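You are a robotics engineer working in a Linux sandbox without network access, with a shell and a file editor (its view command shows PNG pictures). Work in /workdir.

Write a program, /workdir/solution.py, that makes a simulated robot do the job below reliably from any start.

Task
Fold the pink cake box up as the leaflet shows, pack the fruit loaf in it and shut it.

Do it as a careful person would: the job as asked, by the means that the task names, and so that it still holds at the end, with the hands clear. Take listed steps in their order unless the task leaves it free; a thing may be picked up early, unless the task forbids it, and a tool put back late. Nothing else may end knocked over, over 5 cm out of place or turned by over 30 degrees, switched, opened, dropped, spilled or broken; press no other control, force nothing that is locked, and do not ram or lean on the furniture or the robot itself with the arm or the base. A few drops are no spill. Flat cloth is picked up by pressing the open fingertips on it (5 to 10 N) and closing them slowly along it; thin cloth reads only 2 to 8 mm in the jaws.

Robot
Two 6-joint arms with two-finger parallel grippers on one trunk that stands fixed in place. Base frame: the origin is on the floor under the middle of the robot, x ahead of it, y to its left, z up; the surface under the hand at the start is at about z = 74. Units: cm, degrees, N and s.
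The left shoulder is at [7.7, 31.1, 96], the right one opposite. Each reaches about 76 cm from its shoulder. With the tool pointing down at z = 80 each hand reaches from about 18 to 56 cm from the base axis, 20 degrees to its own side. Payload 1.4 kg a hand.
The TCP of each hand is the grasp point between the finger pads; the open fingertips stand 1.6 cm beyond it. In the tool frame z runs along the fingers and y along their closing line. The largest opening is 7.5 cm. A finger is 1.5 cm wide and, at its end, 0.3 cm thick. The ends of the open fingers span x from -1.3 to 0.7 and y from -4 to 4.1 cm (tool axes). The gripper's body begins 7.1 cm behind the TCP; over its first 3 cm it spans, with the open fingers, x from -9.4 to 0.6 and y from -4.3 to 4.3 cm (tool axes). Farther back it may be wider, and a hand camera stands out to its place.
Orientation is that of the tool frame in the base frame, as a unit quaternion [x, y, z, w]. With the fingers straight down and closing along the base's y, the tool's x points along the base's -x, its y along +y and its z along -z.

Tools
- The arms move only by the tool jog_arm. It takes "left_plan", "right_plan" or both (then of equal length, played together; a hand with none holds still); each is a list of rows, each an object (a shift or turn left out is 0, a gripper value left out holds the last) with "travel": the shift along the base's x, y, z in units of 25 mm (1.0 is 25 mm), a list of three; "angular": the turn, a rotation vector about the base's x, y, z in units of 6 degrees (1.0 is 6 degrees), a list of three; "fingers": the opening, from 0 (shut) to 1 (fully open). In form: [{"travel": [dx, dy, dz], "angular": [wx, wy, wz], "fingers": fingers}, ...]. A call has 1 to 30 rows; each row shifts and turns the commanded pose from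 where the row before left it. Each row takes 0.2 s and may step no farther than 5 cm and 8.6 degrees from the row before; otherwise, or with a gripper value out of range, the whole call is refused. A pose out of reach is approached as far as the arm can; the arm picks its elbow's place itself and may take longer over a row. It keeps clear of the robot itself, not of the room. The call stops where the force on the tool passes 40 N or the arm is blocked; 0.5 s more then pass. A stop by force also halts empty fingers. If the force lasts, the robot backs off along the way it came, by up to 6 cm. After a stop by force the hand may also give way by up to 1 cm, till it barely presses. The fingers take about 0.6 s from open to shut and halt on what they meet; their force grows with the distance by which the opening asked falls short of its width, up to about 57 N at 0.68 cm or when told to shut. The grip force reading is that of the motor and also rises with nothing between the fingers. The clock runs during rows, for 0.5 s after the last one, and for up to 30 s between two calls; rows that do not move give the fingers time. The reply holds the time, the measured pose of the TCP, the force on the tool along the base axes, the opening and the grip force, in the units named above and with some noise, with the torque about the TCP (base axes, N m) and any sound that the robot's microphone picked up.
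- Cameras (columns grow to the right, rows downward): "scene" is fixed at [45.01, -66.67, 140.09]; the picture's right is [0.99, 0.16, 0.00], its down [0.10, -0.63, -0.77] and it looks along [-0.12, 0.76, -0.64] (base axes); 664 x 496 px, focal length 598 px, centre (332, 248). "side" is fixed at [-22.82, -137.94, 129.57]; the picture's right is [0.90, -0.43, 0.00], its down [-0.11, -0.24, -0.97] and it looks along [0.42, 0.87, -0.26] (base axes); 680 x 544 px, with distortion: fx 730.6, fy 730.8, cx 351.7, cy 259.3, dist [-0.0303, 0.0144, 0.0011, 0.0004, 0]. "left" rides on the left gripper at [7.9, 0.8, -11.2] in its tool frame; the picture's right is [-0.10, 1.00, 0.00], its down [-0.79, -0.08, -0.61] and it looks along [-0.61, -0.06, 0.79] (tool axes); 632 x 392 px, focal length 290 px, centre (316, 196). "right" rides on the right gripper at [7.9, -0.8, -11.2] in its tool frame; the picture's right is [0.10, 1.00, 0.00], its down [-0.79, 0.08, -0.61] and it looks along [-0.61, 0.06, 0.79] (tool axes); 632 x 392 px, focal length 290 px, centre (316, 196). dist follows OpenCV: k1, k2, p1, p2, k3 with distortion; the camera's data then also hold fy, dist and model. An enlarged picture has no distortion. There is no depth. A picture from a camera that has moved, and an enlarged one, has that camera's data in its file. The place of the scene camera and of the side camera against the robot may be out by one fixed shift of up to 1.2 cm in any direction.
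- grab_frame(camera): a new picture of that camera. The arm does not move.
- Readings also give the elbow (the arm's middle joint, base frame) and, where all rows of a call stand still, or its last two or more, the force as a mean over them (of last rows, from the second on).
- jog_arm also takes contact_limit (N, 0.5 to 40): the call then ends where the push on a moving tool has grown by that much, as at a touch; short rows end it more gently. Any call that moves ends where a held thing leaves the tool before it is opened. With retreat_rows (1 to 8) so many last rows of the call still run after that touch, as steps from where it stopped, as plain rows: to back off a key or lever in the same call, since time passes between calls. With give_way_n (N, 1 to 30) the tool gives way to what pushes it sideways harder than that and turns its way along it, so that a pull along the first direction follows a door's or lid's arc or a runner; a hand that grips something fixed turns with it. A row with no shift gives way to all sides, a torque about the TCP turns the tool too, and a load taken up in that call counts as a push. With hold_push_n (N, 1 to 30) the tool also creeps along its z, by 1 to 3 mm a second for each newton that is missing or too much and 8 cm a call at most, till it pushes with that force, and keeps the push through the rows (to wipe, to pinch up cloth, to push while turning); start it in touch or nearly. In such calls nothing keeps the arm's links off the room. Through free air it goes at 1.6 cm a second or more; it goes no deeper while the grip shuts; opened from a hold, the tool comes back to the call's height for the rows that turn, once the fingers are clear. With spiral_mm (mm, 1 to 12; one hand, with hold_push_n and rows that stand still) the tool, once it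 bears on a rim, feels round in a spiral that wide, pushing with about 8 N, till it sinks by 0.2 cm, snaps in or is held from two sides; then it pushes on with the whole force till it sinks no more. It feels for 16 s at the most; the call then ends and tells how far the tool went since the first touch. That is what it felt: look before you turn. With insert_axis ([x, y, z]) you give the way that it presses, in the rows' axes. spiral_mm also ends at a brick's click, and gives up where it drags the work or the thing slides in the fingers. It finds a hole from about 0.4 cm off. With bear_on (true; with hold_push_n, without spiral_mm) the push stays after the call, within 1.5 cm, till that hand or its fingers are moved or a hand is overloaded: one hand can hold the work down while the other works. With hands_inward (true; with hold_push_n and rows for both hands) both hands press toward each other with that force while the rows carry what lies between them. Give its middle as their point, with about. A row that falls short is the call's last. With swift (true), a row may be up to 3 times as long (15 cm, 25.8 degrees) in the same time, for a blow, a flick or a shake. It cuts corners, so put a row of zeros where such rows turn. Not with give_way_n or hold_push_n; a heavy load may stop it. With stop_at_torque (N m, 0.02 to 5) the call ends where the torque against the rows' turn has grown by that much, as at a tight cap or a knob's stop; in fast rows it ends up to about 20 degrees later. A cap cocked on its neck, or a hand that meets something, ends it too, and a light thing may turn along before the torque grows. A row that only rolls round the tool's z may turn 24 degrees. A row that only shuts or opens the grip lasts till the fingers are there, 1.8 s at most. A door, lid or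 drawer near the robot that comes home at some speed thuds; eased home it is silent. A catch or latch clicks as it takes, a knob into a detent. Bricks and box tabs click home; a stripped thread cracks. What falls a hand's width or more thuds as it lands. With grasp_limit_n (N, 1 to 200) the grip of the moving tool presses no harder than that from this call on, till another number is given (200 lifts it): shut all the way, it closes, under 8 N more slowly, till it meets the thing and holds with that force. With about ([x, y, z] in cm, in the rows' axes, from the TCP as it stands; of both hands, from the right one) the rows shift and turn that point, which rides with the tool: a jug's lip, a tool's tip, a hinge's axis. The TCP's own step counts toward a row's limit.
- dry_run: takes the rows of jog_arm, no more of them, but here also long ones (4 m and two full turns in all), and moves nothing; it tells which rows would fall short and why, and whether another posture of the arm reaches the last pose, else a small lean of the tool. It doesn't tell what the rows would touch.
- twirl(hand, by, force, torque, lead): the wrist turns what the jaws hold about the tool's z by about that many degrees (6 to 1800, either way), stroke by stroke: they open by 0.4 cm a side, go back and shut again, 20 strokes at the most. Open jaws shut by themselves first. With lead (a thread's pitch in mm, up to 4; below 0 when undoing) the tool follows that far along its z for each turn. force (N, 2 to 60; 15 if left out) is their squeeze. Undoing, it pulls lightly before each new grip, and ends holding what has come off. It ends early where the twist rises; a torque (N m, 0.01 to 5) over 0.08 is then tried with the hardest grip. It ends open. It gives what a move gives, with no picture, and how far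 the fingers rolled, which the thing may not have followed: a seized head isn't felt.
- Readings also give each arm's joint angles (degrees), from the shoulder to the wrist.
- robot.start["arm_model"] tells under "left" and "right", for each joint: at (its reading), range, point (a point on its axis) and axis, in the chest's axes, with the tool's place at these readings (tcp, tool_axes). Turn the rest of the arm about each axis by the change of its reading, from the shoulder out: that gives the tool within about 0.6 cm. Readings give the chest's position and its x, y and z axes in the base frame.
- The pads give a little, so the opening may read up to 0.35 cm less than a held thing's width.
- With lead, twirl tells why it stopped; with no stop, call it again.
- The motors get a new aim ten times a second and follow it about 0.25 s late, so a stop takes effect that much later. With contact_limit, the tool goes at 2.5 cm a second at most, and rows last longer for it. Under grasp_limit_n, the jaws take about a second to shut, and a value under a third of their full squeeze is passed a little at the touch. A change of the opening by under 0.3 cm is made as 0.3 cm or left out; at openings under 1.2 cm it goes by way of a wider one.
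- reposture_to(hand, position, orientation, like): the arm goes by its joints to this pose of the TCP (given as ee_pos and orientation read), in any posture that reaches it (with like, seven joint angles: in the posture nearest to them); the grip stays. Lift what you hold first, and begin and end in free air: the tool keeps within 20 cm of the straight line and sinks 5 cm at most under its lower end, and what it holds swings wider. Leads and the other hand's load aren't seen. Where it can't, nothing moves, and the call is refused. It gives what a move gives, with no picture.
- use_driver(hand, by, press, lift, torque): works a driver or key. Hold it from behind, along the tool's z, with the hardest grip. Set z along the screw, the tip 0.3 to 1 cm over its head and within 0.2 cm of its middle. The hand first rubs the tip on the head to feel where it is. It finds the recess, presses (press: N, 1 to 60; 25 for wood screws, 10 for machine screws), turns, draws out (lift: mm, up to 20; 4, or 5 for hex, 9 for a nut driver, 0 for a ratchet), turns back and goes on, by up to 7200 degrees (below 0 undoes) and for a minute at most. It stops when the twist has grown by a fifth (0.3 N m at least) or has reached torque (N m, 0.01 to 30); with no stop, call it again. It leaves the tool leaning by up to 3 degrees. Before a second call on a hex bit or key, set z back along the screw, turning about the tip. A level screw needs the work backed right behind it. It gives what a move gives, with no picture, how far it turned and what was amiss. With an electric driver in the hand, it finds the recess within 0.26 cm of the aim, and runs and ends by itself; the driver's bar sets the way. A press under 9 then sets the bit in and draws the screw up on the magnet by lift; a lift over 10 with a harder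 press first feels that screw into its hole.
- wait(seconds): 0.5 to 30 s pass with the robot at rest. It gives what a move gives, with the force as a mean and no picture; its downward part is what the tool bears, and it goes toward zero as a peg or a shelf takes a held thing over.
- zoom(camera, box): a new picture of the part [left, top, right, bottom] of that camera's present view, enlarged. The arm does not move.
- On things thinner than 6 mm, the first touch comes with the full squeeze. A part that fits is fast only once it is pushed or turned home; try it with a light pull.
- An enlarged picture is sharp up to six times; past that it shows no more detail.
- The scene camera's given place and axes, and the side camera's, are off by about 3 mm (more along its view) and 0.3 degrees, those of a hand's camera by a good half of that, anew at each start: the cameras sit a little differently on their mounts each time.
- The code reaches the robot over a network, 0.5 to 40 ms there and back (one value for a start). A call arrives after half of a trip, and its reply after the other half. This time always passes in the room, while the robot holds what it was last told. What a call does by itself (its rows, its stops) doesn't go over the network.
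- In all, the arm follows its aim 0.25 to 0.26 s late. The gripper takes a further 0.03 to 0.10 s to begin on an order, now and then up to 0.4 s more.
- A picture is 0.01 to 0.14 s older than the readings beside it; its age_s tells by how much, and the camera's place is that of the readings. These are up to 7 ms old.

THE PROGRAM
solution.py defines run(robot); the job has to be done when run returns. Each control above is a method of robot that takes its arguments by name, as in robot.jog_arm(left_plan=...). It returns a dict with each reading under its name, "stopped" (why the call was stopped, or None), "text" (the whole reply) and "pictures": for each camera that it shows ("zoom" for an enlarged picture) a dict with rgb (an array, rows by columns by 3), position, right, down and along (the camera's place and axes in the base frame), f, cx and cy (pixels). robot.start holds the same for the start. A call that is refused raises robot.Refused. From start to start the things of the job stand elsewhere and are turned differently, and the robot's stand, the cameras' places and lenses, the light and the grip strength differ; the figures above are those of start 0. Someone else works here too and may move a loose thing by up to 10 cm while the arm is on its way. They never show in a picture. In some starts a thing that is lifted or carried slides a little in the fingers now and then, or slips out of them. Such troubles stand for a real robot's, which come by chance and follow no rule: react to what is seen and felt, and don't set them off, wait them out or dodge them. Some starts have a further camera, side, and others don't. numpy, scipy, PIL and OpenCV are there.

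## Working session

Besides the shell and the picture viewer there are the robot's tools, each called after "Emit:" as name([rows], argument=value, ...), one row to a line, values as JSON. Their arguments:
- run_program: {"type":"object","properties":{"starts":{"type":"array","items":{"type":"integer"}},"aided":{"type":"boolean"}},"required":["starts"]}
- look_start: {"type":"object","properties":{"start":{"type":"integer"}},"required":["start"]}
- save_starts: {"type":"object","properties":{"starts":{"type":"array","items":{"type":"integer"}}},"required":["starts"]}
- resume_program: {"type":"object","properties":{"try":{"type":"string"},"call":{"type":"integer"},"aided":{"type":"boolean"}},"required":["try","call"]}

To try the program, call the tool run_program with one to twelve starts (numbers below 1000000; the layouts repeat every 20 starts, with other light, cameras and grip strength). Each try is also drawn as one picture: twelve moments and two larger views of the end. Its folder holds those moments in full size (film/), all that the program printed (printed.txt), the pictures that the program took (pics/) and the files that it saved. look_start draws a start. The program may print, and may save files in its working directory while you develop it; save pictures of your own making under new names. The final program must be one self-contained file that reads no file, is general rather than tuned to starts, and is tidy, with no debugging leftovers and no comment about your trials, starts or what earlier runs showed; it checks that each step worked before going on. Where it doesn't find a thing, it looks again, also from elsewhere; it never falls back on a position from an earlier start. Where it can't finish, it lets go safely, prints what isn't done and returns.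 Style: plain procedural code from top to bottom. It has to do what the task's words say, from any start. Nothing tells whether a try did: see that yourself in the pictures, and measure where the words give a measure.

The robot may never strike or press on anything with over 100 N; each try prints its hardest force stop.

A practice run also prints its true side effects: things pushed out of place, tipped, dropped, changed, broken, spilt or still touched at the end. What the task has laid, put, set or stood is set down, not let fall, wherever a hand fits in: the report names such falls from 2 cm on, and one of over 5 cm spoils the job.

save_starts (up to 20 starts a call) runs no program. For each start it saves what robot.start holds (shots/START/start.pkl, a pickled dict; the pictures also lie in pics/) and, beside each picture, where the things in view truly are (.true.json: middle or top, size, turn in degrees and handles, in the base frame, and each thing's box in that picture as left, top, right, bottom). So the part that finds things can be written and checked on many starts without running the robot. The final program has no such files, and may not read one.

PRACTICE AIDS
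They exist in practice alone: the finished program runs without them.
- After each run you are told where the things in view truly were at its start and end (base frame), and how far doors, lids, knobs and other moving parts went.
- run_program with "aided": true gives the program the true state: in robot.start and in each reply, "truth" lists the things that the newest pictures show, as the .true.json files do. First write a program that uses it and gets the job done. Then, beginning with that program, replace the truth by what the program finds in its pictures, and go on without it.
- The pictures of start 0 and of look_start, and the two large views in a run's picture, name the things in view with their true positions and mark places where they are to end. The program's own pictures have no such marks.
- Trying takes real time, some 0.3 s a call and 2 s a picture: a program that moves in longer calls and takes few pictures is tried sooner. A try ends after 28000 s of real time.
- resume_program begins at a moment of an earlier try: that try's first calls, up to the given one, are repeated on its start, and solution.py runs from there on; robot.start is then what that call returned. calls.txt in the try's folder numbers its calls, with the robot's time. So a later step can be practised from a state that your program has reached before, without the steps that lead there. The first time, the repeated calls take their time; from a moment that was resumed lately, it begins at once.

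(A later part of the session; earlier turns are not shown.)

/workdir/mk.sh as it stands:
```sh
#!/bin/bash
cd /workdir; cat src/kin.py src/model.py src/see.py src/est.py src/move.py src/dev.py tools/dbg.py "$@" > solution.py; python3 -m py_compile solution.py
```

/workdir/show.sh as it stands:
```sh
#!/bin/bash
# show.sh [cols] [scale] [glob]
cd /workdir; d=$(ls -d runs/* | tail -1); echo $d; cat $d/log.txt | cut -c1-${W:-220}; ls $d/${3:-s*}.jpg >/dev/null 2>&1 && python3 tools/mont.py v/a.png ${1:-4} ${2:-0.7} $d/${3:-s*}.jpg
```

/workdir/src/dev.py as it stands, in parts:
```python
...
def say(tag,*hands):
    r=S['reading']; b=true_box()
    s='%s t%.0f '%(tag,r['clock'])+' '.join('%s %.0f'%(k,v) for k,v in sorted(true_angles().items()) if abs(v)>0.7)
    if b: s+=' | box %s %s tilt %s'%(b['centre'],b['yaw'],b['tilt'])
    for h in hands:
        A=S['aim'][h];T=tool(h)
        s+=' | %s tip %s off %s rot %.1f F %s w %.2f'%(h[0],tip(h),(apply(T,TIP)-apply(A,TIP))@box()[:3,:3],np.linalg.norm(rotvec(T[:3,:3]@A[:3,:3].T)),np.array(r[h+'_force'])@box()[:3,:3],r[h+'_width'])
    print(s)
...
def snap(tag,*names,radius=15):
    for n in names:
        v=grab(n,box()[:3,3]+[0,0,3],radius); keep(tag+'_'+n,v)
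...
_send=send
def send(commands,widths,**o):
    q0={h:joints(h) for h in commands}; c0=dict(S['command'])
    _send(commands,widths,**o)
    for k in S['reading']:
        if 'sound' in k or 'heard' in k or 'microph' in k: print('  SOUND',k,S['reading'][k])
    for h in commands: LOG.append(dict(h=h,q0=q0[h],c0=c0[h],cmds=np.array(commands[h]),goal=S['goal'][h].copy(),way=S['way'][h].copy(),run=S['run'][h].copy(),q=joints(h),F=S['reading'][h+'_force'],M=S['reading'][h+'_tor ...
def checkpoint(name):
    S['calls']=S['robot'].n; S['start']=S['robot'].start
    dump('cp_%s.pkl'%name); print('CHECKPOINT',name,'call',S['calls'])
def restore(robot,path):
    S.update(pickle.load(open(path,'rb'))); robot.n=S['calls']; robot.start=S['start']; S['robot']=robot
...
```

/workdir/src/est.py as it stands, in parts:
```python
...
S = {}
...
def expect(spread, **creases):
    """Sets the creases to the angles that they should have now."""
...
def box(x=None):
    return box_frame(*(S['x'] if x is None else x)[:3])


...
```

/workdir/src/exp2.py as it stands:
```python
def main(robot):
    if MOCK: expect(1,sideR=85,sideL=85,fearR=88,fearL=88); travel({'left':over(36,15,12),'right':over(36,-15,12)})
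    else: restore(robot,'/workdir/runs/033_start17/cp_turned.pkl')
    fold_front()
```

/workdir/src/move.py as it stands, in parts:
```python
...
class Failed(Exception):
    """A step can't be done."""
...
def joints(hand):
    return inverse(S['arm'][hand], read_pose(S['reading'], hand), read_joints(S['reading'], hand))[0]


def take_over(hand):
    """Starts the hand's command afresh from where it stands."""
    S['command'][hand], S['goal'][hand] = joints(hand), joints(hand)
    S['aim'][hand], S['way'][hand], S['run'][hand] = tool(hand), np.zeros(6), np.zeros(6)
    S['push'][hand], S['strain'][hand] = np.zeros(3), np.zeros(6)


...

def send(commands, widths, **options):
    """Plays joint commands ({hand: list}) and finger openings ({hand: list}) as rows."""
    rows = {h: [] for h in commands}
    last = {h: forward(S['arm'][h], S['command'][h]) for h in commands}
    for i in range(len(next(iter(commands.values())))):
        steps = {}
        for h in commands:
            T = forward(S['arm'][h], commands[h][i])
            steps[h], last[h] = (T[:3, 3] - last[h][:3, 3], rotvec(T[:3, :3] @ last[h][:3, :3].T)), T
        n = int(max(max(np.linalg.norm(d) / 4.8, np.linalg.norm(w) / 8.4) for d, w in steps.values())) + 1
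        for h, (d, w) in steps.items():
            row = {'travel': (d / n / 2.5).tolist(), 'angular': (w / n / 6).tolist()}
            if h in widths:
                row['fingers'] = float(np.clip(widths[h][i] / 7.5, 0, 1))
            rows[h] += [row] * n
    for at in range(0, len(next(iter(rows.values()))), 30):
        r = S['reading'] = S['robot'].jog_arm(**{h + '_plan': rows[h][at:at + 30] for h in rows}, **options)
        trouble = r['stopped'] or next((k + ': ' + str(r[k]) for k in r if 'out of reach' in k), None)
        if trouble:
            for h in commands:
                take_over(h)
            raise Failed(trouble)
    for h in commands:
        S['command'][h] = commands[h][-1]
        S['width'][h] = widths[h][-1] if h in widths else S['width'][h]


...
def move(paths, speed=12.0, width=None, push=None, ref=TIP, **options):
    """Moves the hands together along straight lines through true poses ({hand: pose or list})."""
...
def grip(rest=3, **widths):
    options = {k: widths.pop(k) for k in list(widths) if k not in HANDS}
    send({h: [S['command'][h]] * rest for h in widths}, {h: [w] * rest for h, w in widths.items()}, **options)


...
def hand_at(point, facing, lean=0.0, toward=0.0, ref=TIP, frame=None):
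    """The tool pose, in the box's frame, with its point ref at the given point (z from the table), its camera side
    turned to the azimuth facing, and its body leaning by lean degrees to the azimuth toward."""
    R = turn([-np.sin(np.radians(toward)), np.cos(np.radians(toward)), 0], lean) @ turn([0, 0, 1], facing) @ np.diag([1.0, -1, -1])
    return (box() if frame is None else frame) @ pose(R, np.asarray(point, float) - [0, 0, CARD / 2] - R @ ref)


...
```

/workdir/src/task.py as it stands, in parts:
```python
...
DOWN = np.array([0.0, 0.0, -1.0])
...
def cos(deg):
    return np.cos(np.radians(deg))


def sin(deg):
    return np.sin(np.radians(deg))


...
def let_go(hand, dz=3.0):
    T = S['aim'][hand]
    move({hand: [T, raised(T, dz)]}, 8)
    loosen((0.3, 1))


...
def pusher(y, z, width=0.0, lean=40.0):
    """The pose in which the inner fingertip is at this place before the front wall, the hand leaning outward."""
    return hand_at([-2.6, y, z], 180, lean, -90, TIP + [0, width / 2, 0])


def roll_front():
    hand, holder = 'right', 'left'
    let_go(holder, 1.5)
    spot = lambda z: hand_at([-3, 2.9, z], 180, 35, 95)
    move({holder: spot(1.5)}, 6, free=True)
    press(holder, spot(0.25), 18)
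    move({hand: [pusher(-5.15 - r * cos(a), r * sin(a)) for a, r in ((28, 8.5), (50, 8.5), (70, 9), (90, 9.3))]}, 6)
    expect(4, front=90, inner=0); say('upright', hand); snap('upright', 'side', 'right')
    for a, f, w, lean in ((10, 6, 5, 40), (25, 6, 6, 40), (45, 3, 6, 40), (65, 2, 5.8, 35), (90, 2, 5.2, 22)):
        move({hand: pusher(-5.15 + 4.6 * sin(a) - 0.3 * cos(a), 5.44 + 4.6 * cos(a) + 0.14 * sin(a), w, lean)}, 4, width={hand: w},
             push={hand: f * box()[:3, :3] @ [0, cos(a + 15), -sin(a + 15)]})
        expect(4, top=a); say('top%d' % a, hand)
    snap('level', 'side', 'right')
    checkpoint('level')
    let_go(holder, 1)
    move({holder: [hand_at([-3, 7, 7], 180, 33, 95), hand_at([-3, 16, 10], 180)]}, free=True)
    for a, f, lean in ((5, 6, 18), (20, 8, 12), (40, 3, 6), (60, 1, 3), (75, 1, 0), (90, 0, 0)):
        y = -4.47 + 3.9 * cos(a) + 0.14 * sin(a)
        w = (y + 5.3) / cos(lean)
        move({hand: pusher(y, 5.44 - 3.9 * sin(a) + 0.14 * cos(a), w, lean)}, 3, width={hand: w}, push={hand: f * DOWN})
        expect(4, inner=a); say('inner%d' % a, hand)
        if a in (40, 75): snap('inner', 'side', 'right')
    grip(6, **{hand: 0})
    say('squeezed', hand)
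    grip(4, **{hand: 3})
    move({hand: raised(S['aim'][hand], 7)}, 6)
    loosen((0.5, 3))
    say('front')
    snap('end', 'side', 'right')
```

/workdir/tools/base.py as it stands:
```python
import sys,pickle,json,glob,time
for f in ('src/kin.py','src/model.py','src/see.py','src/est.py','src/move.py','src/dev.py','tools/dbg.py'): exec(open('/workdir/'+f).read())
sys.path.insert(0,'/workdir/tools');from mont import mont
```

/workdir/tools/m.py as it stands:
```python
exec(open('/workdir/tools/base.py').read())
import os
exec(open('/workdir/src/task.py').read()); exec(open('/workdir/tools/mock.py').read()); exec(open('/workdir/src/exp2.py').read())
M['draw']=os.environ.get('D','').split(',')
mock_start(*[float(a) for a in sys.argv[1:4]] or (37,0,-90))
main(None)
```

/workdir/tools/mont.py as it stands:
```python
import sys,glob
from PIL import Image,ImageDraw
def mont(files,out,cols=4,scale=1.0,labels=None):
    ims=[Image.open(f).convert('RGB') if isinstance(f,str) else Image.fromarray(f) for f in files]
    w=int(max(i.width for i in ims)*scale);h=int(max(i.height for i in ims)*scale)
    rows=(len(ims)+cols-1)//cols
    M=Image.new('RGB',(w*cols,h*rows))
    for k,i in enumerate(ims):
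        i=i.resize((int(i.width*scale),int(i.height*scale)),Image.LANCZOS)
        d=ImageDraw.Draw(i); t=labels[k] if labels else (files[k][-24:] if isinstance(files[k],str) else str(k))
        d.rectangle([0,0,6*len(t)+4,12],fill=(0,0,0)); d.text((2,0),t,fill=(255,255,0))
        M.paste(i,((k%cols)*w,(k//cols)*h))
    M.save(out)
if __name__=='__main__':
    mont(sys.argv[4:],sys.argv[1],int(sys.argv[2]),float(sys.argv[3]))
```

```bash
cd /workdir; python3 - <<'E'
s=open('src/move.py').read()
old=s[s.index("    for at in range(0, len(next(iter(rows.values()))), 30):"):s.index("    for h in commands:\n        S['command'][h] = commands[h][-1]")]
new='''    for at in range(0, len(next(iter(rows.values()))), 30):
        r = S['reading'] = S['robot'].jog_arm(**{h + '_plan': rows[h][at:at + 30] for h in rows}, **options)
        trouble = r['stopped'] or next((k + ': ' + str(r[k]) for k in r if 'out of reach' in k), None)
        if trouble and 'left the tool' in trouble and slips:
            S['command'].update({h: joints(h) for h in commands})
            return send({h: c[-1:] * 2 for h, c in commands.items()}, {h: w[-1:] * 2 for h, w in widths.items()}, slips - 1, **options)
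        if trouble:
            for h in commands:
                take_over(h)
            raise Failed(trouble)
'''
s=s.replace(old,new).replace("def send(commands, widths, **options):","def send(commands, widths, slips=0, **options):")
open('src/move.py','w').write(s)
s=open('src/dev.py').read()
s=s.replace("def send(commands,widths,**o):","def send(commands,widths,*a,**o):\n    if a: print('  slip stop')").replace("_send(commands,widths,**o)","_send(commands,widths,*a,**o)")
s=s.replace("    for k in S['reading']:\n        if 'sound' in k or 'heard' in k or 'microph' in k: print('  SOUND',k,S['reading'][k])","    for l in S['reading']['text'].split('\\n'):\n        if any(k in l for k in ('sound','heard','microph','click','thud')): print('  SOUND',l[:150],[k for k in S['reading'] if 'sound' in k or 'hear' in k])")
open('src/dev.py','w').write(s)
s=open('src/task.py').read()
a=s.index("    for a, f, w, lean in ((10, 6, 5, 40)")
s=s[:a]+'''
    def roll(a, top, lean, force):
        y = -5.15 + 0.68 * sin(top) + 3.7 * sin(a) - 0.14 * cos(a)
        z = 5.44 + 0.68 * cos(top) + 3.7 * cos(a) + 0.14 * sin(a)
        width = (y + 5.3) / cos(lean) if a > 60 else 5.0
        move({hand: pusher(y, z, width, lean)}, 3, width={hand: width}, slips=3,
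             push={hand: force * box()[:3, :3] @ [0, max(0, cos(a)), -sin(a)]})
        expect(4, top=top, inner=a - top); say('roll%d' % a, hand)
    for step in ((20, 8, 40, 5), (45, 15, 40, 5), (70, 22, 36, 5), (90, 30, 28, 5)):
        roll(*step)
    checkpoint('level')
    let_go(holder, 1)
    move({holder: [hand_at([-3, 7, 7], 180, 33, 95), hand_at([-3, 16, 10], 180)]}, free=True)
    for step in ((105, 35, 18, 5), (120, 35, 10, 5), (135, 35, 4, 6), (150, 38, 0, 8), (165, 55, 0, 15)):
        roll(*step)
    snap('inner', 'side', 'right')
    move({hand: pusher(-4.33, 1.85, 0.96, 0)}, 2, width={hand: 0.8}, push={hand: 8 * DOWN}, slips=3)
    say('home', hand)
    grip(6, **{hand: 0}, slips=3)
    say('squeezed', hand)
    snap('squeezed', 'side', 'right')
    checkpoint('squeezed')
    grip(4, **{hand: 2.5})
    say('opened', hand)
    snap('end', 'side', 'right')
'''
open('src/task.py','w').write(s)
E
cat > src/exp3.py <<'E'
def main(robot):
    restore(robot,'/workdir/runs/036_start17/cp_lifted.pkl')
    roll_front()
E
python3 tools/m.py 38 -3 0 | cut -c1-220 | tail -14; ./mk.sh src/task.py src/exp3.py
```

```text
released     t37  | lf+1/base -0.1
upright      t46  | lf+1/base -0.1, rf+1/inner -0.2
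roll20       t48  | lf+1/base -0.1, rf+1/inner -0.1
roll45       t49  | lf+1/base -0.1, rf+1/inner -0.0
roll70       t50  | lf+1/base -0.1, rf-1/front -0.1, rf+1/inner -0.0, rf-1/fearL 0.0
roll90       t52  | lf+1/base -0.1, rf-1/front -0.1, rf+1/inner -0.1, rf-1/fearL 0.0
roll105      t57  | rf-1/front 0.1, rf+1/inner 0.0, rf-1/fearL 0.2
roll120      t58  | rf-1/front 0.1, rf+1/inner 0.0, rf-1/fearL 0.2
roll135      t59  | rf-1/front 0.1, rf-1/top 0.2, rf+1/inner 0.1, rf-1/fearL 0.2
roll150      t61  | rf-1/front -0.0, rf-1/top 0.0, rf+1/inner -0.0, rf-1/fearL 0.1
roll165      t62  | rf-1/front 0.1, rf-1/top 0.2, rf+1/inner 0.1, rf-1/fearL 0.2
home         t63  | rf-1/front 0.0, rf-1/top 0.1, rf+1/inner -0.1, rf-1/fearR 0.1, rf-1/fearL 0.1
squeezed     t63  | rf-1/front -0.4, rf-1/top -0.4, rf+1/inner -0.1, rf+1/fearR 0.1, rf-1/fearL -0.4
opened       t63  | rf+1/inner -0.1
```

Emit:
resume_program(try="036_start17", call=136, aided=true)

```text
start 17: the program ran to its end; ended at 298 s after 29 calls; force stops 0; side effects: cake box is still touched; cake box front is still touched; cake box inner is still touched; picture: runs/038_start17/film.png
truly, at the start (base frame, cm): pink cake box middle [37.4, 1.9, 74.1], turned -100.0 degrees; fruit loaf middle [40.1, -21.6, 75.5], turned -105.0 degrees; pink cake box inside top [37.5, 1.9, 74.3], turned -100.0 degrees; pink cake box right side middle [35.6, -8.2, 74.1], turned to -0.0 degrees (shut 90.0, open 0.0); pink cake box right back ear middle [43.2, -9.6, 74.1], turned to 0.0 degrees (shut 90.0, open 0.0); pink cake box right front ear middle [27.9, -6.8, 74.1], turned to -0.0 degrees (shut 90.0, open 0.0); pink cake box right lid wing middle [50.9, -9.6, 74.1], turned to 0.0 degrees (shut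 90.0, open 0.0); cake box leaflet middle [65.9, 44.6, 87.3], turned -92.0 degrees; pink cake box back wall middle [45.1, 0.5, 74.1], turned to -0.0 degrees (shut 90.0, open 0.0); pink cake box front wall middle [29.7, 3.3, 74.1], turned to -0.0 degrees (shut 90.0, open 0.0); pink cake box lid middle [52.3, -0.7, 74.1], turned to -0.0 degrees (shut 90.0, open 0.0); pink cake box wall top middle [26.7, 3.8, 74.1], turned to -0.0 degrees (shut 90.0, open 0.0); pink cake box inner wall middle [23.8, 4.4, 74.1], turned to -0.0 degrees (shut 90.0, open 0.0); pink cake box lid flap middle [59.0, -1.9, 74.1], turned to -0.0 degrees (shut 90.0, open 0.0); pink cake box left front ear middle [31.6, 13.4, 74.1], turned to -0.0 degrees (shut 90.0, open 0.0); pink cake box left side middle [39.2, 12.1, 74.1], turned to -0.0 degrees (shut 90.0, open 0.0)
truly, at the end (base frame, cm): pink cake box middle [38.3, -4.3, 74.1], turned 1.0 degrees; fruit loaf middle [39.7, -25.3, 75.5], turned -151.0 degrees; pink cake box inside top [38.3, -4.1, 74.3], turned 1.0 degrees; pink cake box left front ear middle [33.5, -9.2, 76.9], turned to 89.6 degrees (shut 90.0, open 0.0); pink cake box front wall middle [38.4, -9.5, 76.8], turned to 89.4 degrees (shut 90.0, open 0.0); pink cake box inner wall middle [38.3, -8.1, 77.4], turned to 114.4 degrees (shut 90.0, open 0.0); pink cake box wall top middle [38.4, -9.2, 79.7], turned to 46.7 degrees (shut 90.0, open 0.0); pink cake box left side middle [30.5, -4.4, 76.8], turned to 87.7 degrees (shut 90.0, open 0.0); pink cake box right front ear middle [43.2, -9.1, 76.9], turned to 89.6 degrees (shut 90.0, open 0.0); pink cake box right side middle [46.1, -4.2, 76.8], turned to 87.7 degrees (shut 90.0, open 0.0); pink cake box lid middle [38.1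, 10.8, 74.1], turned to 0.0 degrees (shut 90.0, open 0.0); pink cake box back wall middle [38.2, 3.5, 74.1], turned to -0.0 degrees (shut 90.0, open 0.0); pink cake box left back ear middle [30.4, 3.4, 76.8], turned to -1.7 degrees (shut 90.0, open 0.0); pink cake box lid flap middle [38.1, 17.7, 74.2], turned to 0.0 degrees (shut 90.0, open 0.0); pink cake box left lid wing middle [29.2, 11.0, 74.2], turned to 0.2 degrees (shut 90.0, open 0.0); pink cake box right back ear middle [46.2, 3.5, 76.8], turned to -5.1 degrees (shut 90.0, open 0.0)
truly, parts that move: pink cake box right side turns from 90 (shut) to 0 (open) degrees: -0 at the start, -0 to 87.7 on the way, 87.7 at the end; pink cake box right back ear turns from 90 (shut) to 0 (open) degrees: 0 at the start, -5.2 to 0 on the way, -5.1 at the end; pink cake box right front ear turns from 90 (shut) to 0 (open) degrees: -0 at the start, -0 to 91.7 on the way, 89.6 at the end; pink cake box right lid wing turns from 90 (shut) to 0 (open) degrees: 0 at the start, 0 to 0 on the way, 0 at the end; pink cake box back wall turns from 90 (shut) to 0 (open) degrees: -0 at the start, -0.2 to -0 on the way, -0 at the end; pink cake box front wall turns from 90 (shut) to 0 (open) degrees: -0 at the start, -0 to 90.6 on the way, 89.4 at the end; pink cake box lid turns from 90 (shut) to 0 (open) degrees: -0 at the start, -0 to 0.1 on the way, 0 at the end; pink cake box wall top turns from 90 (shut) to 0 (open) degrees: -0 at the start, -0 to 58.6 on the way, 46.7 at the end
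```

```bash
cd /workdir; W=250 ./show.sh 4 0.7 | sed 's/bearL -*[0-9]* //; s/bearR -*[0-9]* //'
```

```text
runs/038_start17
upright t273 fearL 89 fearR 88 front 76 inner 23 sideL 85 sideR 85 top 8 | box [38.2, -3.6, 74.1] 0.0 tilt 0 | r tip [-2.95 -5.59  8.88] off [-0.35 -0.44 -0.42] rot 1.1 F [ 0.03 -2.5  -2.1 ] w 0.00
roll20 t275 fearL 89 fearR 89 front 86 inner 26 sideL 85 sideR 85 top 10 | box [38.2, -3.6, 74.1] 0.0 tilt 0 | r tip [-2.64 -4.93  8.37] off [-0.04  0.91  0.34] rot 2.3 F [ 0.01 -0.6   2.1 ] w 5.04
roll45 t276 fearL 91 fearR 91 front 90 inner 32 sideL 85 sideR 85 top 13 | box [38.2, -3.6, 74.1] 0.0 tilt 0 | r tip [-2.63 -3.67  7.4 ] off [-0.03  0.7   0.2 ] rot 2.2 F [-3.38 -1.73  3.8 ] w 5.06
roll70 t278 fearL 92 fearR 92 front 91 inner 48 sideL 85 sideR 85 top 18 | box [38.2, -3.6, 74.1] 0.0 tilt 0 | r tip [-2.75 -3.12  6.17] off [-0.15  0.26  0.09] rot 1.2 F [-3.48 -1.54  5.3 ] w 4.78
roll90 t279 fearL 89 fearR 89 front 89 inner 84 sideL 85 sideR 85 top 18 | box [38.2, -3.6, 74.1] 0.0 tilt 0 | r tip [-2.79 -3.35  4.34] off [-0.19 -0.14 -0.71] rot 0.6 F [-2.49 -0.63  2.7 ] w 4.77
CHECKPOINT level call 147
roll105 t285 fearL 90 fearR 90 front 90 inner 98 sideL 85 sideR 85 top 17 | box [38.2, -3.6, 74.1] 0.0 tilt 0 | r tip [-2.81 -3.52  3.85] off [-0.21 -0.3  -0.65] rot 0.6 F [-3.88 -2.24  2.7 ] w 4.48
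roll120 t286 fearL 89 fearR 89 front 88 inner 110 sideL 85 sideR 85 top 17 | box [38.2, -3.6, 74.1] 0.0 tilt 0 | r tip [-2.83 -3.4   3.34] off [-0.23 -0.01 -0.6 ] rot 0.3 F [-4.37 -3.24  2.7 ] w 3.90
roll135 t287 fearL 90 fearR 90 front 90 inner 122 sideL 85 sideR 85 top 15 | box [38.2, -3.4, 74.1] -1.0 tilt 0 | r tip [-2.87 -3.43  2.95] off [-0.27  0.24 -0.42] rot 0.6 F [-4.17 -3.34  3.7 ] w 3.30
  slip stop
roll150 t290 fearL 90 fearR 90 front 90 inner 124 sideL 86 sideR 86 top 25 | box [38.2, -3.4, 74.1] 0.0 tilt 0 | r tip [-2.88 -3.79  2.67] off [-0.28  0.24 -0.17] rot 0.6 F [-3.38 -2.13  4.1 ] w 2.56
  slip stop
roll165 t292 fearL 90 fearR 90 front 90 inner 123 sideL 87 sideR 87 top 43 | box [38.3, -3.5, 74.2] 0.0 tilt 0 | r tip [-2.56 -4.36  2.23] off [ 0.04  0.04 -0.06] rot 0.3 F [-0.7   0.09  6.7 ] w 1.66
home t294 fearL 90 fearR 90 front 90 inner 122 sideL 88 sideR 88 top 58 | box [38.3, -3.4, 74.2] 0.0 tilt 0 | r tip [-2.55 -4.7   1.98] off [0.05 0.11 0.13] rot 0.5 F [ 0.77  3.01 14.4 ] w 0.83
squeezed t296 fearL 90 fearR 90 front 90 inner 121 sideL 88 sideR 88 top 58 | box [38.3, -3.4, 74.2] 0.0 tilt 0 | r tip [-2.55 -4.71  1.98] off [0.05 0.1  0.13] rot 0.5 F [ 1.47  3.02 14.8 ] w 0.83
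CHECKPOINT squeezed call 162
opened t298 fearL 90 fearR 90 front 89 inner 114 sideL 88 sideR 88 top 47 | box [38.3, -4.3, 74.1] 1.0 tilt 0 | r tip [-2.61 -4.85  0.23] off [-0.01 -0.04 -1.62] rot 0.6 F [-0.43  2.5   5.1 ] w 2.54
```

```bash
cd /workdir
cat > src/exp3.py <<'E'
def main(robot):
    restore(robot,'/workdir/runs/038_start17/cp_squeezed.pkl')
    hand='right'
    for lim,f in ((20,20),(20,30),(12,30),(8,26)):
        grip(4, **{hand: 0}, slips=3, grasp_limit_n=lim)
        move({hand:S['aim'][hand]},push={hand:f*DOWN},slips=3)
        say('lim%d f%d'%(lim,f),hand); print(S['reading']['right_gripper_force'])
    snap('end','side','right')
    move({hand:S['aim'][hand]},slips=3)
    grip(4, **{hand: 2.5}); say('opened',hand)
E
./mk.sh src/task.py src/exp3.py
```

```text
(no output)
```

Emit:
resume_program(try="038_start17", call=162, aided=true)

```text
start 17: the program ran to its end; ended at 310 s after 12 calls; force stops 0; side effects: cake box front is still touched; cake box inner is still touched; picture: runs/039_start17/film.png
truly, at the start (base frame, cm): pink cake box middle [37.4, 1.9, 74.1], turned -100.0 degrees; fruit loaf middle [40.1, -21.6, 75.5], turned -105.0 degrees; pink cake box inside top [37.5, 1.9, 74.3], turned -100.0 degrees; pink cake box right side middle [35.6, -8.2, 74.1], turned to -0.0 degrees (shut 90.0, open 0.0); pink cake box right back ear middle [43.2, -9.6, 74.1], turned to 0.0 degrees (shut 90.0, open 0.0); pink cake box right front ear middle [27.9, -6.8, 74.1], turned to -0.0 degrees (shut 90.0, open 0.0); pink cake box right lid wing middle [50.9, -9.6, 74.1], turned to 0.0 degrees (shut 90.0, open 0.0); cake box leaflet middle [65.9, 44.6, 87.3], turned -92.0 degrees; pink cake box back wall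 middle [45.1, 0.5, 74.1], turned to -0.0 degrees (shut 90.0, open 0.0); pink cake box front wall middle [29.7, 3.3, 74.1], turned to -0.0 degrees (shut 90.0, open 0.0); pink cake box lid middle [52.3, -0.7, 74.1], turned to -0.0 degrees (shut 90.0, open 0.0); pink cake box wall top middle [26.7, 3.8, 74.1], turned to -0.0 degrees (shut 90.0, open 0.0); pink cake box inner wall middle [23.8, 4.4, 74.1], turned to -0.0 degrees (shut 90.0, open 0.0); pink cake box lid flap middle [59.0, -1.9, 74.1], turned to -0.0 degrees (shut 90.0, open 0.0); pink cake box left front ear middle [31.6, 13.4, 74.1], turned to -0.0 degrees (shut 90.0, open 0.0); pink cake box left side middle [39.2, 12.1, 74.1], turned to -0.0 degrees (shut 90.0, open 0.0)
truly, at the end (base frame, cm): pink cake box middle [38.4, -4.0, 74.2], turned 0.0 degrees; fruit loaf middle [39.7, -25.3, 75.5], turned -151.0 degrees; pink cake box inside top [38.4, -3.8, 74.3], turned 0.0 degrees; pink cake box left front ear middle [33.5, -8.9, 76.9], turned to 89.5 degrees (shut 90.0, open 0.0); pink cake box inner wall middle [38.4, -7.7, 77.5], turned to 108.2 degrees (shut 90.0, open 0.0); pink cake box front wall middle [38.4, -9.2, 76.8], turned to 88.8 degrees (shut 90.0, open 0.0); pink cake box wall top middle [38.4, -9.0, 79.7], turned to 48.8 degrees (shut 90.0, open 0.0); pink cake box left side middle [30.6, -4.0, 76.8], turned to 87.8 degrees (shut 90.0, open 0.0); pink cake box right front ear middle [43.2, -8.9, 76.9], turned to 89.5 degrees (shut 90.0, open 0.0); pink cake box right side middle [46.1, -4.0, 76.8], turned to 87.8 degrees (shut 90.0, open 0.0); pink cake box lid middle [38.4, 11.1, 74.1], turned to 0.0 degrees (shut 90.0, open 0.0); pink cake box back wall middle [38.4, 3.8, 74.2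], turned to 0.0 degrees (shut 90.0, open 0.0); pink cake box left lid wing middle [29.4, 11.3, 74.2], turned to 0.2 degrees (shut 90.0, open 0.0); pink cake box left back ear middle [30.5, 3.7, 76.8], turned to -1.7 degrees (shut 90.0, open 0.0); pink cake box lid flap middle [38.3, 17.9, 74.2], turned to 0.0 degrees (shut 90.0, open 0.0); pink cake box right back ear middle [46.4, 3.7, 76.8], turned to -5.1 degrees (shut 90.0, open 0.0)
truly, parts that move: pink cake box right side turns from 90 (shut) to 0 (open) degrees: -0 at the start, -0 to 87.9 on the way, 87.8 at the end; pink cake box right back ear turns from 90 (shut) to 0 (open) degrees: 0 at the start, -5.1 to 0 on the way, -5.1 at the end; pink cake box right front ear turns from 90 (shut) to 0 (open) degrees: -0 at the start, -0 to 91.7 on the way, 89.5 at the end; pink cake box right lid wing turns from 90 (shut) to 0 (open) degrees: 0 at the start, 0 to 0 on the way, 0 at the end; pink cake box back wall turns from 90 (shut) to 0 (open) degrees: -0 at the start, -0.2 to -0 on the way, 0 at the end; pink cake box front wall turns from 90 (shut) to 0 (open) degrees: -0 at the start, -0 to 90.6 on the way, 88.8 at the end; pink cake box lid turns from 90 (shut) to 0 (open) degrees: -0 at the start, -0 to 0.1 on the way, 0 at the end; pink cake box wall top turns from 90 (shut) to 0 (open) degrees: -0 at the start, -0 to 60.4 on the way, 48.8 at the end
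```

```bash
cd /workdir; W=250 ./show.sh 4 0.9 | sed 's/bearL -*[0-9]* //; s/bearR -*[0-9]* //'
```

```text
runs/039_start17
lim20 f20 t299 fearL 90 fearR 90 front 90 inner 120 sideL 88 sideR 88 top 59 | box [38.3, -3.4, 74.2] 0.0 tilt 0 | r tip [-2.61 -4.75  1.93] off [-0.01  0.06  0.08] rot 0.5 F [-0.42  2.1  25.1 ] w 0.83
38.1
lim20 f30 t301 fearL 90 fearR 90 front 90 inner 120 sideL 88 sideR 88 top 60 | box [38.4, -3.4, 74.2] 0.0 tilt 0 | r tip [-2.95 -4.99  1.48] off [-0.35 -0.18 -0.37] rot 1.0 F [-1.8   0.08 34.  ] w 0.83
37.9
lim12 f30 t304 fearL 90 fearR 90 front 90 inner 119 sideL 88 sideR 88 top 60 | box [38.4, -3.4, 74.2] 0.0 tilt 0 | r tip [-2.94 -4.99  1.48] off [-0.34 -0.18 -0.37] rot 1.0 F [-1.61  0.88 34.3 ] w 0.83
38.3
lim8 f26 t306 fearL 90 fearR 90 front 90 inner 119 sideL 88 sideR 88 top 60 | box [38.4, -3.4, 74.2] 0.0 tilt 0 | r tip [-2.53 -4.69  1.94] off [0.07 0.12 0.09] rot 0.4 F [-2.11  0.78 21.4 ] w 0.83
38.4
opened t310 fearL 90 fearR 90 front 89 inner 108 sideL 88 sideR 88 top 49 | box [38.4, -4.0, 74.2] 0.0 tilt 0 | r tip [-2.61 -4.59  2.06] off [-0.01  0.22  0.21] rot 0.6 F [ 1.38  1.61 -1.4 ] w 2.46
```

```bash
cd /workdir; cat > src/exp3.py <<'E'
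def main(robot):
    restore(robot,'/workdir/runs/038_start17/cp_squeezed.pkl')
    hand='right'
    for lim,f in ((12,20),(12,30),(7,20)):
        move({hand:S['aim'][hand]},slips=3)
        grip(4, **{hand: 1.4}, slips=3)
        grip(8, **{hand: 0}, slips=3, grasp_limit_n=lim)
        say('lim%d'%(lim),hand)
        move({hand:S['aim'][hand]},push={hand:f*DOWN},slips=3)
        say('lim%d f%d'%(lim,f),hand); print(S['reading']['right_gripper_force'])
    snap('end','side','right')
    move({hand:S['aim'][hand]},slips=3)
    grip(4, **{hand: 2.5}); say('opened',hand)
E
./mk.sh src/task.py src/exp3.py
```

```text
(no output)
```

Emit:
resume_program(try="038_start17", call=162, aided=true)

```text
start 17: the program ran to its end; ended at 329 s after 16 calls; force stops 0; side effects: cake box front is still touched; cake box inner is still touched; picture: runs/040_start17/film.png
truly, at the start (base frame, cm): pink cake box middle [37.4, 1.9, 74.1], turned -100.0 degrees; fruit loaf middle [40.1, -21.6, 75.5], turned -105.0 degrees; pink cake box inside top [37.5, 1.9, 74.3], turned -100.0 degrees; pink cake box right side middle [35.6, -8.2, 74.1], turned to -0.0 degrees (shut 90.0, open 0.0); pink cake box right back ear middle [43.2, -9.6, 74.1], turned to 0.0 degrees (shut 90.0, open 0.0); pink cake box right front ear middle [27.9, -6.8, 74.1], turned to -0.0 degrees (shut 90.0, open 0.0); pink cake box right lid wing middle [50.9, -9.6, 74.1], turned to 0.0 degrees (shut 90.0, open 0.0); cake box leaflet middle [65.9, 44.6, 87.3], turned -92.0 degrees; pink cake box back wall middle [45.1, 0.5, 74.1], turned to -0.0 degrees (shut 90.0, open 0.0); pink cake box front wall middle [29.7, 3.3, 74.1], turned to -0.0 degrees (shut 90.0, open 0.0);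 pink cake box lid middle [52.3, -0.7, 74.1], turned to -0.0 degrees (shut 90.0, open 0.0); pink cake box wall top middle [26.7, 3.8, 74.1], turned to -0.0 degrees (shut 90.0, open 0.0); pink cake box inner wall middle [23.8, 4.4, 74.1], turned to -0.0 degrees (shut 90.0, open 0.0); pink cake box lid flap middle [59.0, -1.9, 74.1], turned to -0.0 degrees (shut 90.0, open 0.0); pink cake box left front ear middle [31.6, 13.4, 74.1], turned to -0.0 degrees (shut 90.0, open 0.0); pink cake box left side middle [39.2, 12.1, 74.1], turned to -0.0 degrees (shut 90.0, open 0.0)
truly, at the end (base frame, cm): pink cake box middle [38.0, -5.1, 74.9], turned 0.0 degrees; fruit loaf middle [39.7, -25.3, 75.5], turned -151.0 degrees; pink cake box inside top [38.0, -4.9, 75.0], turned 0.0 degrees; pink cake box left front ear middle [33.2, -9.8, 77.9], turned to 89.5 degrees (shut 90.0, open 0.0); pink cake box inner wall middle [38.1, -8.7, 78.3], turned to 111.9 degrees (shut 90.0, open 0.0); pink cake box front wall middle [38.1, -10.1, 77.8], turned to 89.2 degrees (shut 90.0, open 0.0); pink cake box wall top middle [38.1, -9.7, 80.7], turned to 49.7 degrees (shut 90.0, open 0.0); pink cake box left side middle [30.3, -4.9, 77.6], turned to 87.9 degrees (shut 90.0, open 0.0); pink cake box right front ear middle [42.9, -9.7, 77.9], turned to 89.5 degrees (shut 90.0, open 0.0); pink cake box right side middle [45.8, -4.9, 77.5], turned to 87.9 degrees (shut 90.0, open 0.0); pink cake box lid middle [38.0, 10.1, 74.3], turned to 1.0 degrees (shut 90.0, open 0.0); pink cake box back wall middle [38.0, 2.8, 74.5], turned to 0.8 degrees (shut 90.0, open 0.0); pink cake box lid flap middle [38.0, 16.9, 74.2], turned to 1.0 degrees (shut 90.0, open 0.0); pink cake box left back ear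 middle [30.2, 2.8, 77.1], turned to -1.7 degrees (shut 90.0, open 0.0); pink cake box left lid wing middle [29.0, 10.3, 74.3], turned to 0.2 degrees (shut 90.0, open 0.0); pink cake box right back ear middle [46.0, 2.8, 77.1], turned to -5.1 degrees (shut 90.0, open 0.0)
truly, parts that move: pink cake box right side turns from 90 (shut) to 0 (open) degrees: -0 at the start, -0 to 88 on the way, 87.9 at the end; pink cake box right back ear turns from 90 (shut) to 0 (open) degrees: 0 at the start, -5.1 to 0 on the way, -5.1 at the end; pink cake box right front ear turns from 90 (shut) to 0 (open) degrees: -0 at the start, -0 to 90 on the way, 89.5 at the end; pink cake box right lid wing turns from 90 (shut) to 0 (open) degrees: 0 at the start, 0 to 0.3 on the way, 0.3 at the end; pink cake box back wall turns from 90 (shut) to 0 (open) degrees: -0 at the start, -1.3 to 0.8 on the way, 0.8 at the end; pink cake box front wall turns from 90 (shut) to 0 (open) degrees: -0 at the start, -0 to 90.5 on the way, 89.2 at the end; pink cake box lid turns from 90 (shut) to 0 (open) degrees: -0 at the start, -0.3 to 1 on the way, 1 at the end; pink cake box wall top turns from 90 (shut) to 0 (open) degrees: -0 at the start, -0 to 60.2 on the way, 49.7 at the end
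```

```bash
cd /workdir; W=250 ./show.sh 4 0.9 | sed 's/bearL -*[0-9]* //; s/bearR -*[0-9]* //'
```

```text
runs/040_start17
lim12 t303 fearL 90 fearR 90 front 90 inner 120 sideL 88 sideR 88 top 59 | box [38.4, -3.5, 74.2] 0.0 tilt 0 | r tip [-2.6  -4.7   2.13] off [-0.    0.11  0.28] rot 0.4 F [1.08 1.81 0.3 ] w 0.90
lim12 f20 t305 fearL 90 fearR 90 front 90 inner 119 sideL 88 sideR 88 top 60 | box [38.6, -3.6, 74.1] 0.0 tilt 0 | r tip [-2.27 -4.95  0.21] off [ 0.33 -0.14 -1.64] rot 0.9 F [ 0.89  1.21 18.4 ] w 0.91
11.1
lim12 t315 back -1 fearL 90 fearR 90 front 90 inner 120 sideL 88 sideR 88 top 59 | box [38.1, -4.0, 75.3] 0.0 tilt 1 | r tip [-2.81 -5.23  1.67] off [-0.21 -0.42 -0.18] rot 1.2 F [-0.11  1.3   0.1 ] w 0.90
lim12 f30 t317 fearL 90 fearR 90 front 90 inner 119 sideL 88 sideR 88 top 60 | box [38.3, -4.1, 74.1] 0.0 tilt 0 | r tip [-2.68 -5.43  0.17] off [-0.08 -0.62 -1.68] rot 1.1 F [-0.49 -0.61 27.8 ] w 0.91
15.3
lim7 t324 back -1 fearL 90 fearR 90 front 90 inner 120 sideL 88 sideR 88 top 59 | box [38.0, -4.2, 75.4] 0.0 tilt 1 | r tip [-2.91 -5.37  1.69] off [-0.31 -0.56 -0.16] rot 1.3 F [-0.31  0.9  -1.  ] w 0.88
lim7 f20 t325 fearL 90 fearR 90 front 90 inner 120 sideL 88 sideR 88 top 60 | box [38.3, -4.1, 74.1] 0.0 tilt 0 | r tip [-2.6  -5.46  0.27] off [ 0.   -0.65 -1.58] rot 1.3 F [ 0.09  0.7  16.6 ] w 0.90
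19.6
opened t329 back 1 fearL 90 fearR 90 flap 1 front 89 inner 112 lid 1 sideL 88 sideR 88 top 50 | box [38.0, -5.1, 74.9] 0.0 tilt 3 | r tip [-2.94 -5.47  1.71] off [-0.34 -0.66 -0.14] rot 1.3 F [-1.2   0.09 -2.  ] w 2.50
```

```bash
cd /workdir; python3 - <<'E'
s=open('src/task.py').read()
s=s.replace("((28, 8.5), (50, 8.5), (70, 9), (90, 9.3))","((28, 7.8), (50, 7.6), (70, 7.5), (91, 7.5))")
a=s.index("    def roll(a, top, lean, force):"); b=s.index("    snap('inner', 'side', 'right')")
s=s[:a]+'''    def roll(a, top, r, lean, force):
        y = -5.15 + 0.68 * sin(top) + r * sin(a) - 0.14 * cos(a)
        z = 5.44 + 0.68 * cos(top) + r * cos(a) + 0.14 * sin(a)
        width = (y + 5.3) / cos(lean) + np.interp(a, [90, 135], [1, 0])
        move({hand: pusher(y, z, width, lean)}, 2, width={hand: width}, slips=3,
             push={hand: force * box()[:3, :3] @ [0, max(0, cos(a)), -sin(a)]})
        expect(4, top=top, inner=a - top); say('roll%d' % a, hand)
    for step in ((35, 15, 1.5, 40, 9), (60, 38, 1.5, 35, 11), (90, 65, 1.6, 22, 11)):
        roll(*step)
    snap('level', 'side', 'right')
    checkpoint('level')
    let_go(holder, 1)
    move({holder: [hand_at([-3, 7, 7], 180, 33, 95), hand_at([-3, 16, 10], 180)]}, free=True)
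    for step in ((105, 80, 1.7, 14, 11), (120, 88, 1.9, 8, 10), (135, 88, 2.5, 4, 8), (150, 88, 3.2, 0, 8), (165, 80, 3.6, 0, 15)):
        roll(*step)
'''+s[b:]
open('src/task.py','w').write(s)
E
cat > src/exp3.py <<'E'
def main(robot):
    restore(robot,'/workdir/runs/036_start17/cp_lifted.pkl')
    roll_front()
E
python3 tools/m.py 38 -3 0 | cut -c1-220 | tail -14; ./mk.sh src/task.py src/exp3.py
```

```text
raised       t30  | lf+1/base -0.1, rf+1/inner -0.5
released     t37  | lf+1/base -0.1
upright      t47  | lf+1/base -0.1, rf-1/inner -0.1
roll35       t48  | lf+1/base -0.1, rf+1/inner -0.1
roll60       t49  | lf+1/base -0.1, rf+1/inner -0.0
roll90       t51  | lf+1/base -0.1, rf+1/inner -0.0
roll105      t57  | rf+1/inner -0.1
roll120      t58  | rf+1/inner 0.0
roll135      t59  | rf-1/front -0.1, rf-1/top 0.2, rf+1/inner -0.1, rf-1/fearL 0.0
roll150      t61  | rf-1/front -0.0, rf-1/top 0.1, rf+1/inner -0.0, rf-1/fearL 0.1
roll165      t62  | rf-1/front 0.1, rf-1/top 0.2, rf+1/inner 0.1, rf-1/fearL 0.2
home         t63  | rf-1/front 0.0, rf-1/top 0.1, rf+1/inner -0.1, rf-1/fearR 0.1, rf-1/fearL 0.1
squeezed     t63  | rf-1/front -0.4, rf+1/top -0.4, rf+1/inner -0.3, rf+1/fearR 0.1, rf-1/fearL -0.4
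opened       t63  | rf+1/inner -0.1
```

Emit:
resume_program(try="036_start17", call=136, aided=true)

```text
start 17: the program ran to its end; ended at 296 s after 28 calls; force stops 0; side effects: cake box front is still touched; cake box inner is still touched; picture: runs/041_start17/film.png
truly, at the start (base frame, cm): pink cake box middle [37.4, 1.9, 74.1], turned -100.0 degrees; fruit loaf middle [40.1, -21.6, 75.5], turned -105.0 degrees; pink cake box inside top [37.5, 1.9, 74.3], turned -100.0 degrees; pink cake box right side middle [35.6, -8.2, 74.1], turned to -0.0 degrees (shut 90.0, open 0.0); pink cake box right back ear middle [43.2, -9.6, 74.1], turned to 0.0 degrees (shut 90.0, open 0.0); pink cake box right front ear middle [27.9, -6.8, 74.1], turned to -0.0 degrees (shut 90.0, open 0.0); pink cake box right lid wing middle [50.9, -9.6, 74.1], turned to 0.0 degrees (shut 90.0, open 0.0); cake box leaflet middle [65.9, 44.6, 87.3], turned -92.0 degrees; pink cake box back wall middle [45.1, 0.5, 74.1], turned to -0.0 degrees (shut 90.0, open 0.0); pink cake box front wall middle [29.7, 3.3, 74.1], turned to -0.0 degrees (shut 90.0, open 0.0); pink cake box lid middle [52.3, -0.7, 74.1], turned to -0.0 degrees (shut 90.0, open 0.0); pink cake box wall top middle [26.7, 3.8, 74.1], turned to -0.0 degrees (shut 90.0, open 0.0); pink cake box inner wall middle [23.8, 4.4, 74.1], turned to -0.0 degrees (shut 90.0, open 0.0); pink cake box lid flap middle [59.0, -1.9, 74.1], turned to -0.0 degrees (shut 90.0, open 0.0); pink cake box left front ear middle [31.6, 13.4, 74.1], turned to -0.0 degrees (shut 90.0, open 0.0); pink cake box left side middle [39.2, 12.1, 74.1], turned to -0.0 degrees (shut 90.0, open 0.0)
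truly, at the end (base frame, cm): pink cake box middle [39.0, -3.8, 74.2], turned 0.0 degrees; fruit loaf middle [39.7, -25.3, 75.5], turned -151.0 degrees; pink cake box inside top [39.0, -3.6, 74.3], turned 0.0 degrees; pink cake box left front ear middle [34.3, -8.7, 76.9], turned to 89.5 degrees (shut 90.0, open 0.0); pink cake box inner wall middle [39.0, -7.5, 77.2], turned to 82.4 degrees (shut 90.0, open 0.0); pink cake box front wall middle [39.1, -9.1, 76.8], turned to 88.4 degrees (shut 90.0, open 0.0); pink cake box wall top middle [39.1, -8.8, 79.5], turned to 77.7 degrees (shut 90.0, open 0.0); pink cake box left side middle [31.3, -3.9, 76.8], turned to 88.4 degrees (shut 90.0, open 0.0); pink cake box right front ear middle [43.8, -8.6, 76.9], turned to 89.5 degrees (shut 90.0, open 0.0); pink cake box right side middle [46.7, -3.8, 76.8], turned to 88.4 degrees (shut 90.0, open 0.0); pink cake box lid middle [38.9, 11.3, 74.2], turned to -0.0 degrees (shut 90.0, open 0.0); pink cake box left lid wing middle [29.9, 11.5, 74.2], turned to 0.2 degrees (shut 90.0, open 0.0); pink cake box left back ear middle [31.2, 3.9, 76.8], turned to -1.7 degrees (shut 90.0, open 0.0); pink cake box back wall middle [39.0, 4.0, 74.2], turned to 0.0 degrees (shut 90.0, open 0.0); pink cake box lid flap middle [38.9, 18.1, 74.2], turned to 0.0 degrees (shut 90.0, open 0.0); pink cake box right back ear middle [46.9, 4.0, 76.8], turned to -5.1 degrees (shut 90.0, open 0.0)
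truly, parts that move: pink cake box right side turns from 90 (shut) to 0 (open) degrees: -0 at the start, -0 to 90 on the way, 88.4 at the end; pink cake box right back ear turns from 90 (shut) to 0 (open) degrees: 0 at the start, -5.1 to 0 on the way, -5.1 at the end; pink cake box right front ear turns from 90 (shut) to 0 (open) degrees: -0 at the start, -0 to 101.5 on the way, 89.5 at the end; pink cake box right lid wing turns from 90 (shut) to 0 (open) degrees: 0 at the start, 0 to 0 on the way, 0 at the end; pink cake box back wall turns from 90 (shut) to 0 (open) degrees: -0 at the start, -0 to -0 on the way, 0 at the end; pink cake box front wall turns from 90 (shut) to 0 (open) degrees: -0 at the start, -0 to 91.2 on the way, 88.4 at the end; pink cake box lid turns from 90 (shut) to 0 (open) degrees: -0 at the start, -0.1 to -0 on the way, -0 at the end; pink cake box wall top turns from 90 (shut) to 0 (open) degrees: -0 at the start, -0 to 97.4 on the way, 77.7 at the end
```

```bash
cd /workdir; W=250 ./show.sh 4 0.7 | sed 's/bearL -*[0-9]* //; s/bearR -*[0-9]* //'
```

```text
runs/041_start17
upright t273 fearL 89 fearR 88 front 82 inner 19 sideL 85 sideR 85 top 6 | box [38.2, -3.6, 74.1] 0.0 tilt 0 | r tip [-3.   -5.6   7.01] off [-0.4  -0.58 -0.49] rot 1.5 F [-3.97 -2.94  2.9 ] w 0.00
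roll35 t275 fearL 91 fearR 91 front 90 inner 26 sideL 85 sideR 85 top 12 | box [38.2, -3.6, 74.1] 0.0 tilt 0 | r tip [-2.91 -4.86  6.44] off [-0.31  0.28 -0.2 ] rot 1.5 F [ 0.04 -3.9   5.  ] w 2.40
roll60 t276 fearL 101 fearR 102 front 91 inner 36 sideL 84 sideR 85 top 37 | box [38.2, -3.6, 74.1] 0.0 tilt 0 | r tip [-2.88 -4.34  5.44] off [-0.28  0.47 -0.49] rot 1.2 F [-3.56 -4.04  5.8 ] w 3.22
roll90 t278 fearL 100 fearR 101 front 91 inner 36 sideL 85 sideR 85 top 58 | box [38.2, -3.6, 74.1] 0.0 tilt 0 | r tip [-2.89 -4.46  4.91] off [-0.29  0.12 -0.29] rot 1.4 F [-3.17 -2.93 10.1 ] w 3.55
CHECKPOINT level call 148
roll105 t284 fearL 100 fearR 101 front 91 inner 37 sideL 86 sideR 86 top 62 | box [38.2, -3.6, 74.1] 0.0 tilt 0 | r tip [-2.91 -4.39  5.06] off [-0.31 -0.02  0.2 ] rot 1.2 F [-3.55 -4.64 12.4 ] w 3.26
roll120 t286 fearL 99 fearR 100 front 91 inner 39 sideL 86 sideR 87 top 64 | box [38.2, -3.6, 74.1] 0.0 tilt 0 | r tip [-2.88 -4.25  5.18] off [-0.28 -0.06  0.74] rot 1.3 F [-3.74 -5.84 13.8 ] w 2.96
roll135 t287 fearL 90 fearR 90 front 88 inner 41 sideL 90 sideR 90 top 97 | box [38.2, -3.6, 74.1] 0.0 tilt 0 | r tip [-3.12 -3.9   3.34] off [-0.52  0.05 -0.36] rot 1.0 F [-4.66 -3.75  5.6 ] w 2.69
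roll150 t288 fearL 90 fearR 90 front 89 inner 50 sideL 90 sideR 90 top 97 | box [38.2, -3.5, 74.1] 0.0 tilt 0 | r tip [-3.1  -3.99  2.91] off [-0.5   0.04  0.15] rot 1.0 F [-4.76 -3.85  6.5 ] w 2.53
roll165 t290 fearL 90 fearR 90 front 90 inner 66 sideL 90 sideR 90 top 94 | box [38.3, -3.6, 74.1] -1.0 tilt 0 | r tip [-2.94 -4.38  2.55] off [-0.34 -0.02  0.43] rot 0.8 F [-1.51  1.28 10.8 ] w 1.92
home t291 fearL 90 fearR 90 front 90 inner 90 sideL 89 sideR 89 top 77 | box [38.3, -3.5, 74.1] 0.0 tilt 0 | r tip [-2.85 -4.51  2.6 ] off [-0.25  0.3   0.75] rot 1.5 F [2.57 2.83 9.7 ] w 1.46
squeezed t293 fearL 90 fearR 90 front 90 inner 96 sideL 89 sideR 89 top 74 | box [38.3, -3.5, 74.1] 0.0 tilt 0 | r tip [-2.85 -4.53  2.59] off [-0.25  0.28  0.74] rot 1.5 F [1.5  0.02 9.4 ] w 1.34
CHECKPOINT squeezed call 161
opened t296 fearL 90 fearR 90 front 89 inner 91 sideL 88 sideR 88 top 78 | box [39.0, -3.7, 74.1] 0.0 tilt 0 | r tip [-1.69 -4.65  2.05] off [0.91 0.16 0.2 ] rot 2.6 F [0.4 0.1 2.7] w 1.62
```

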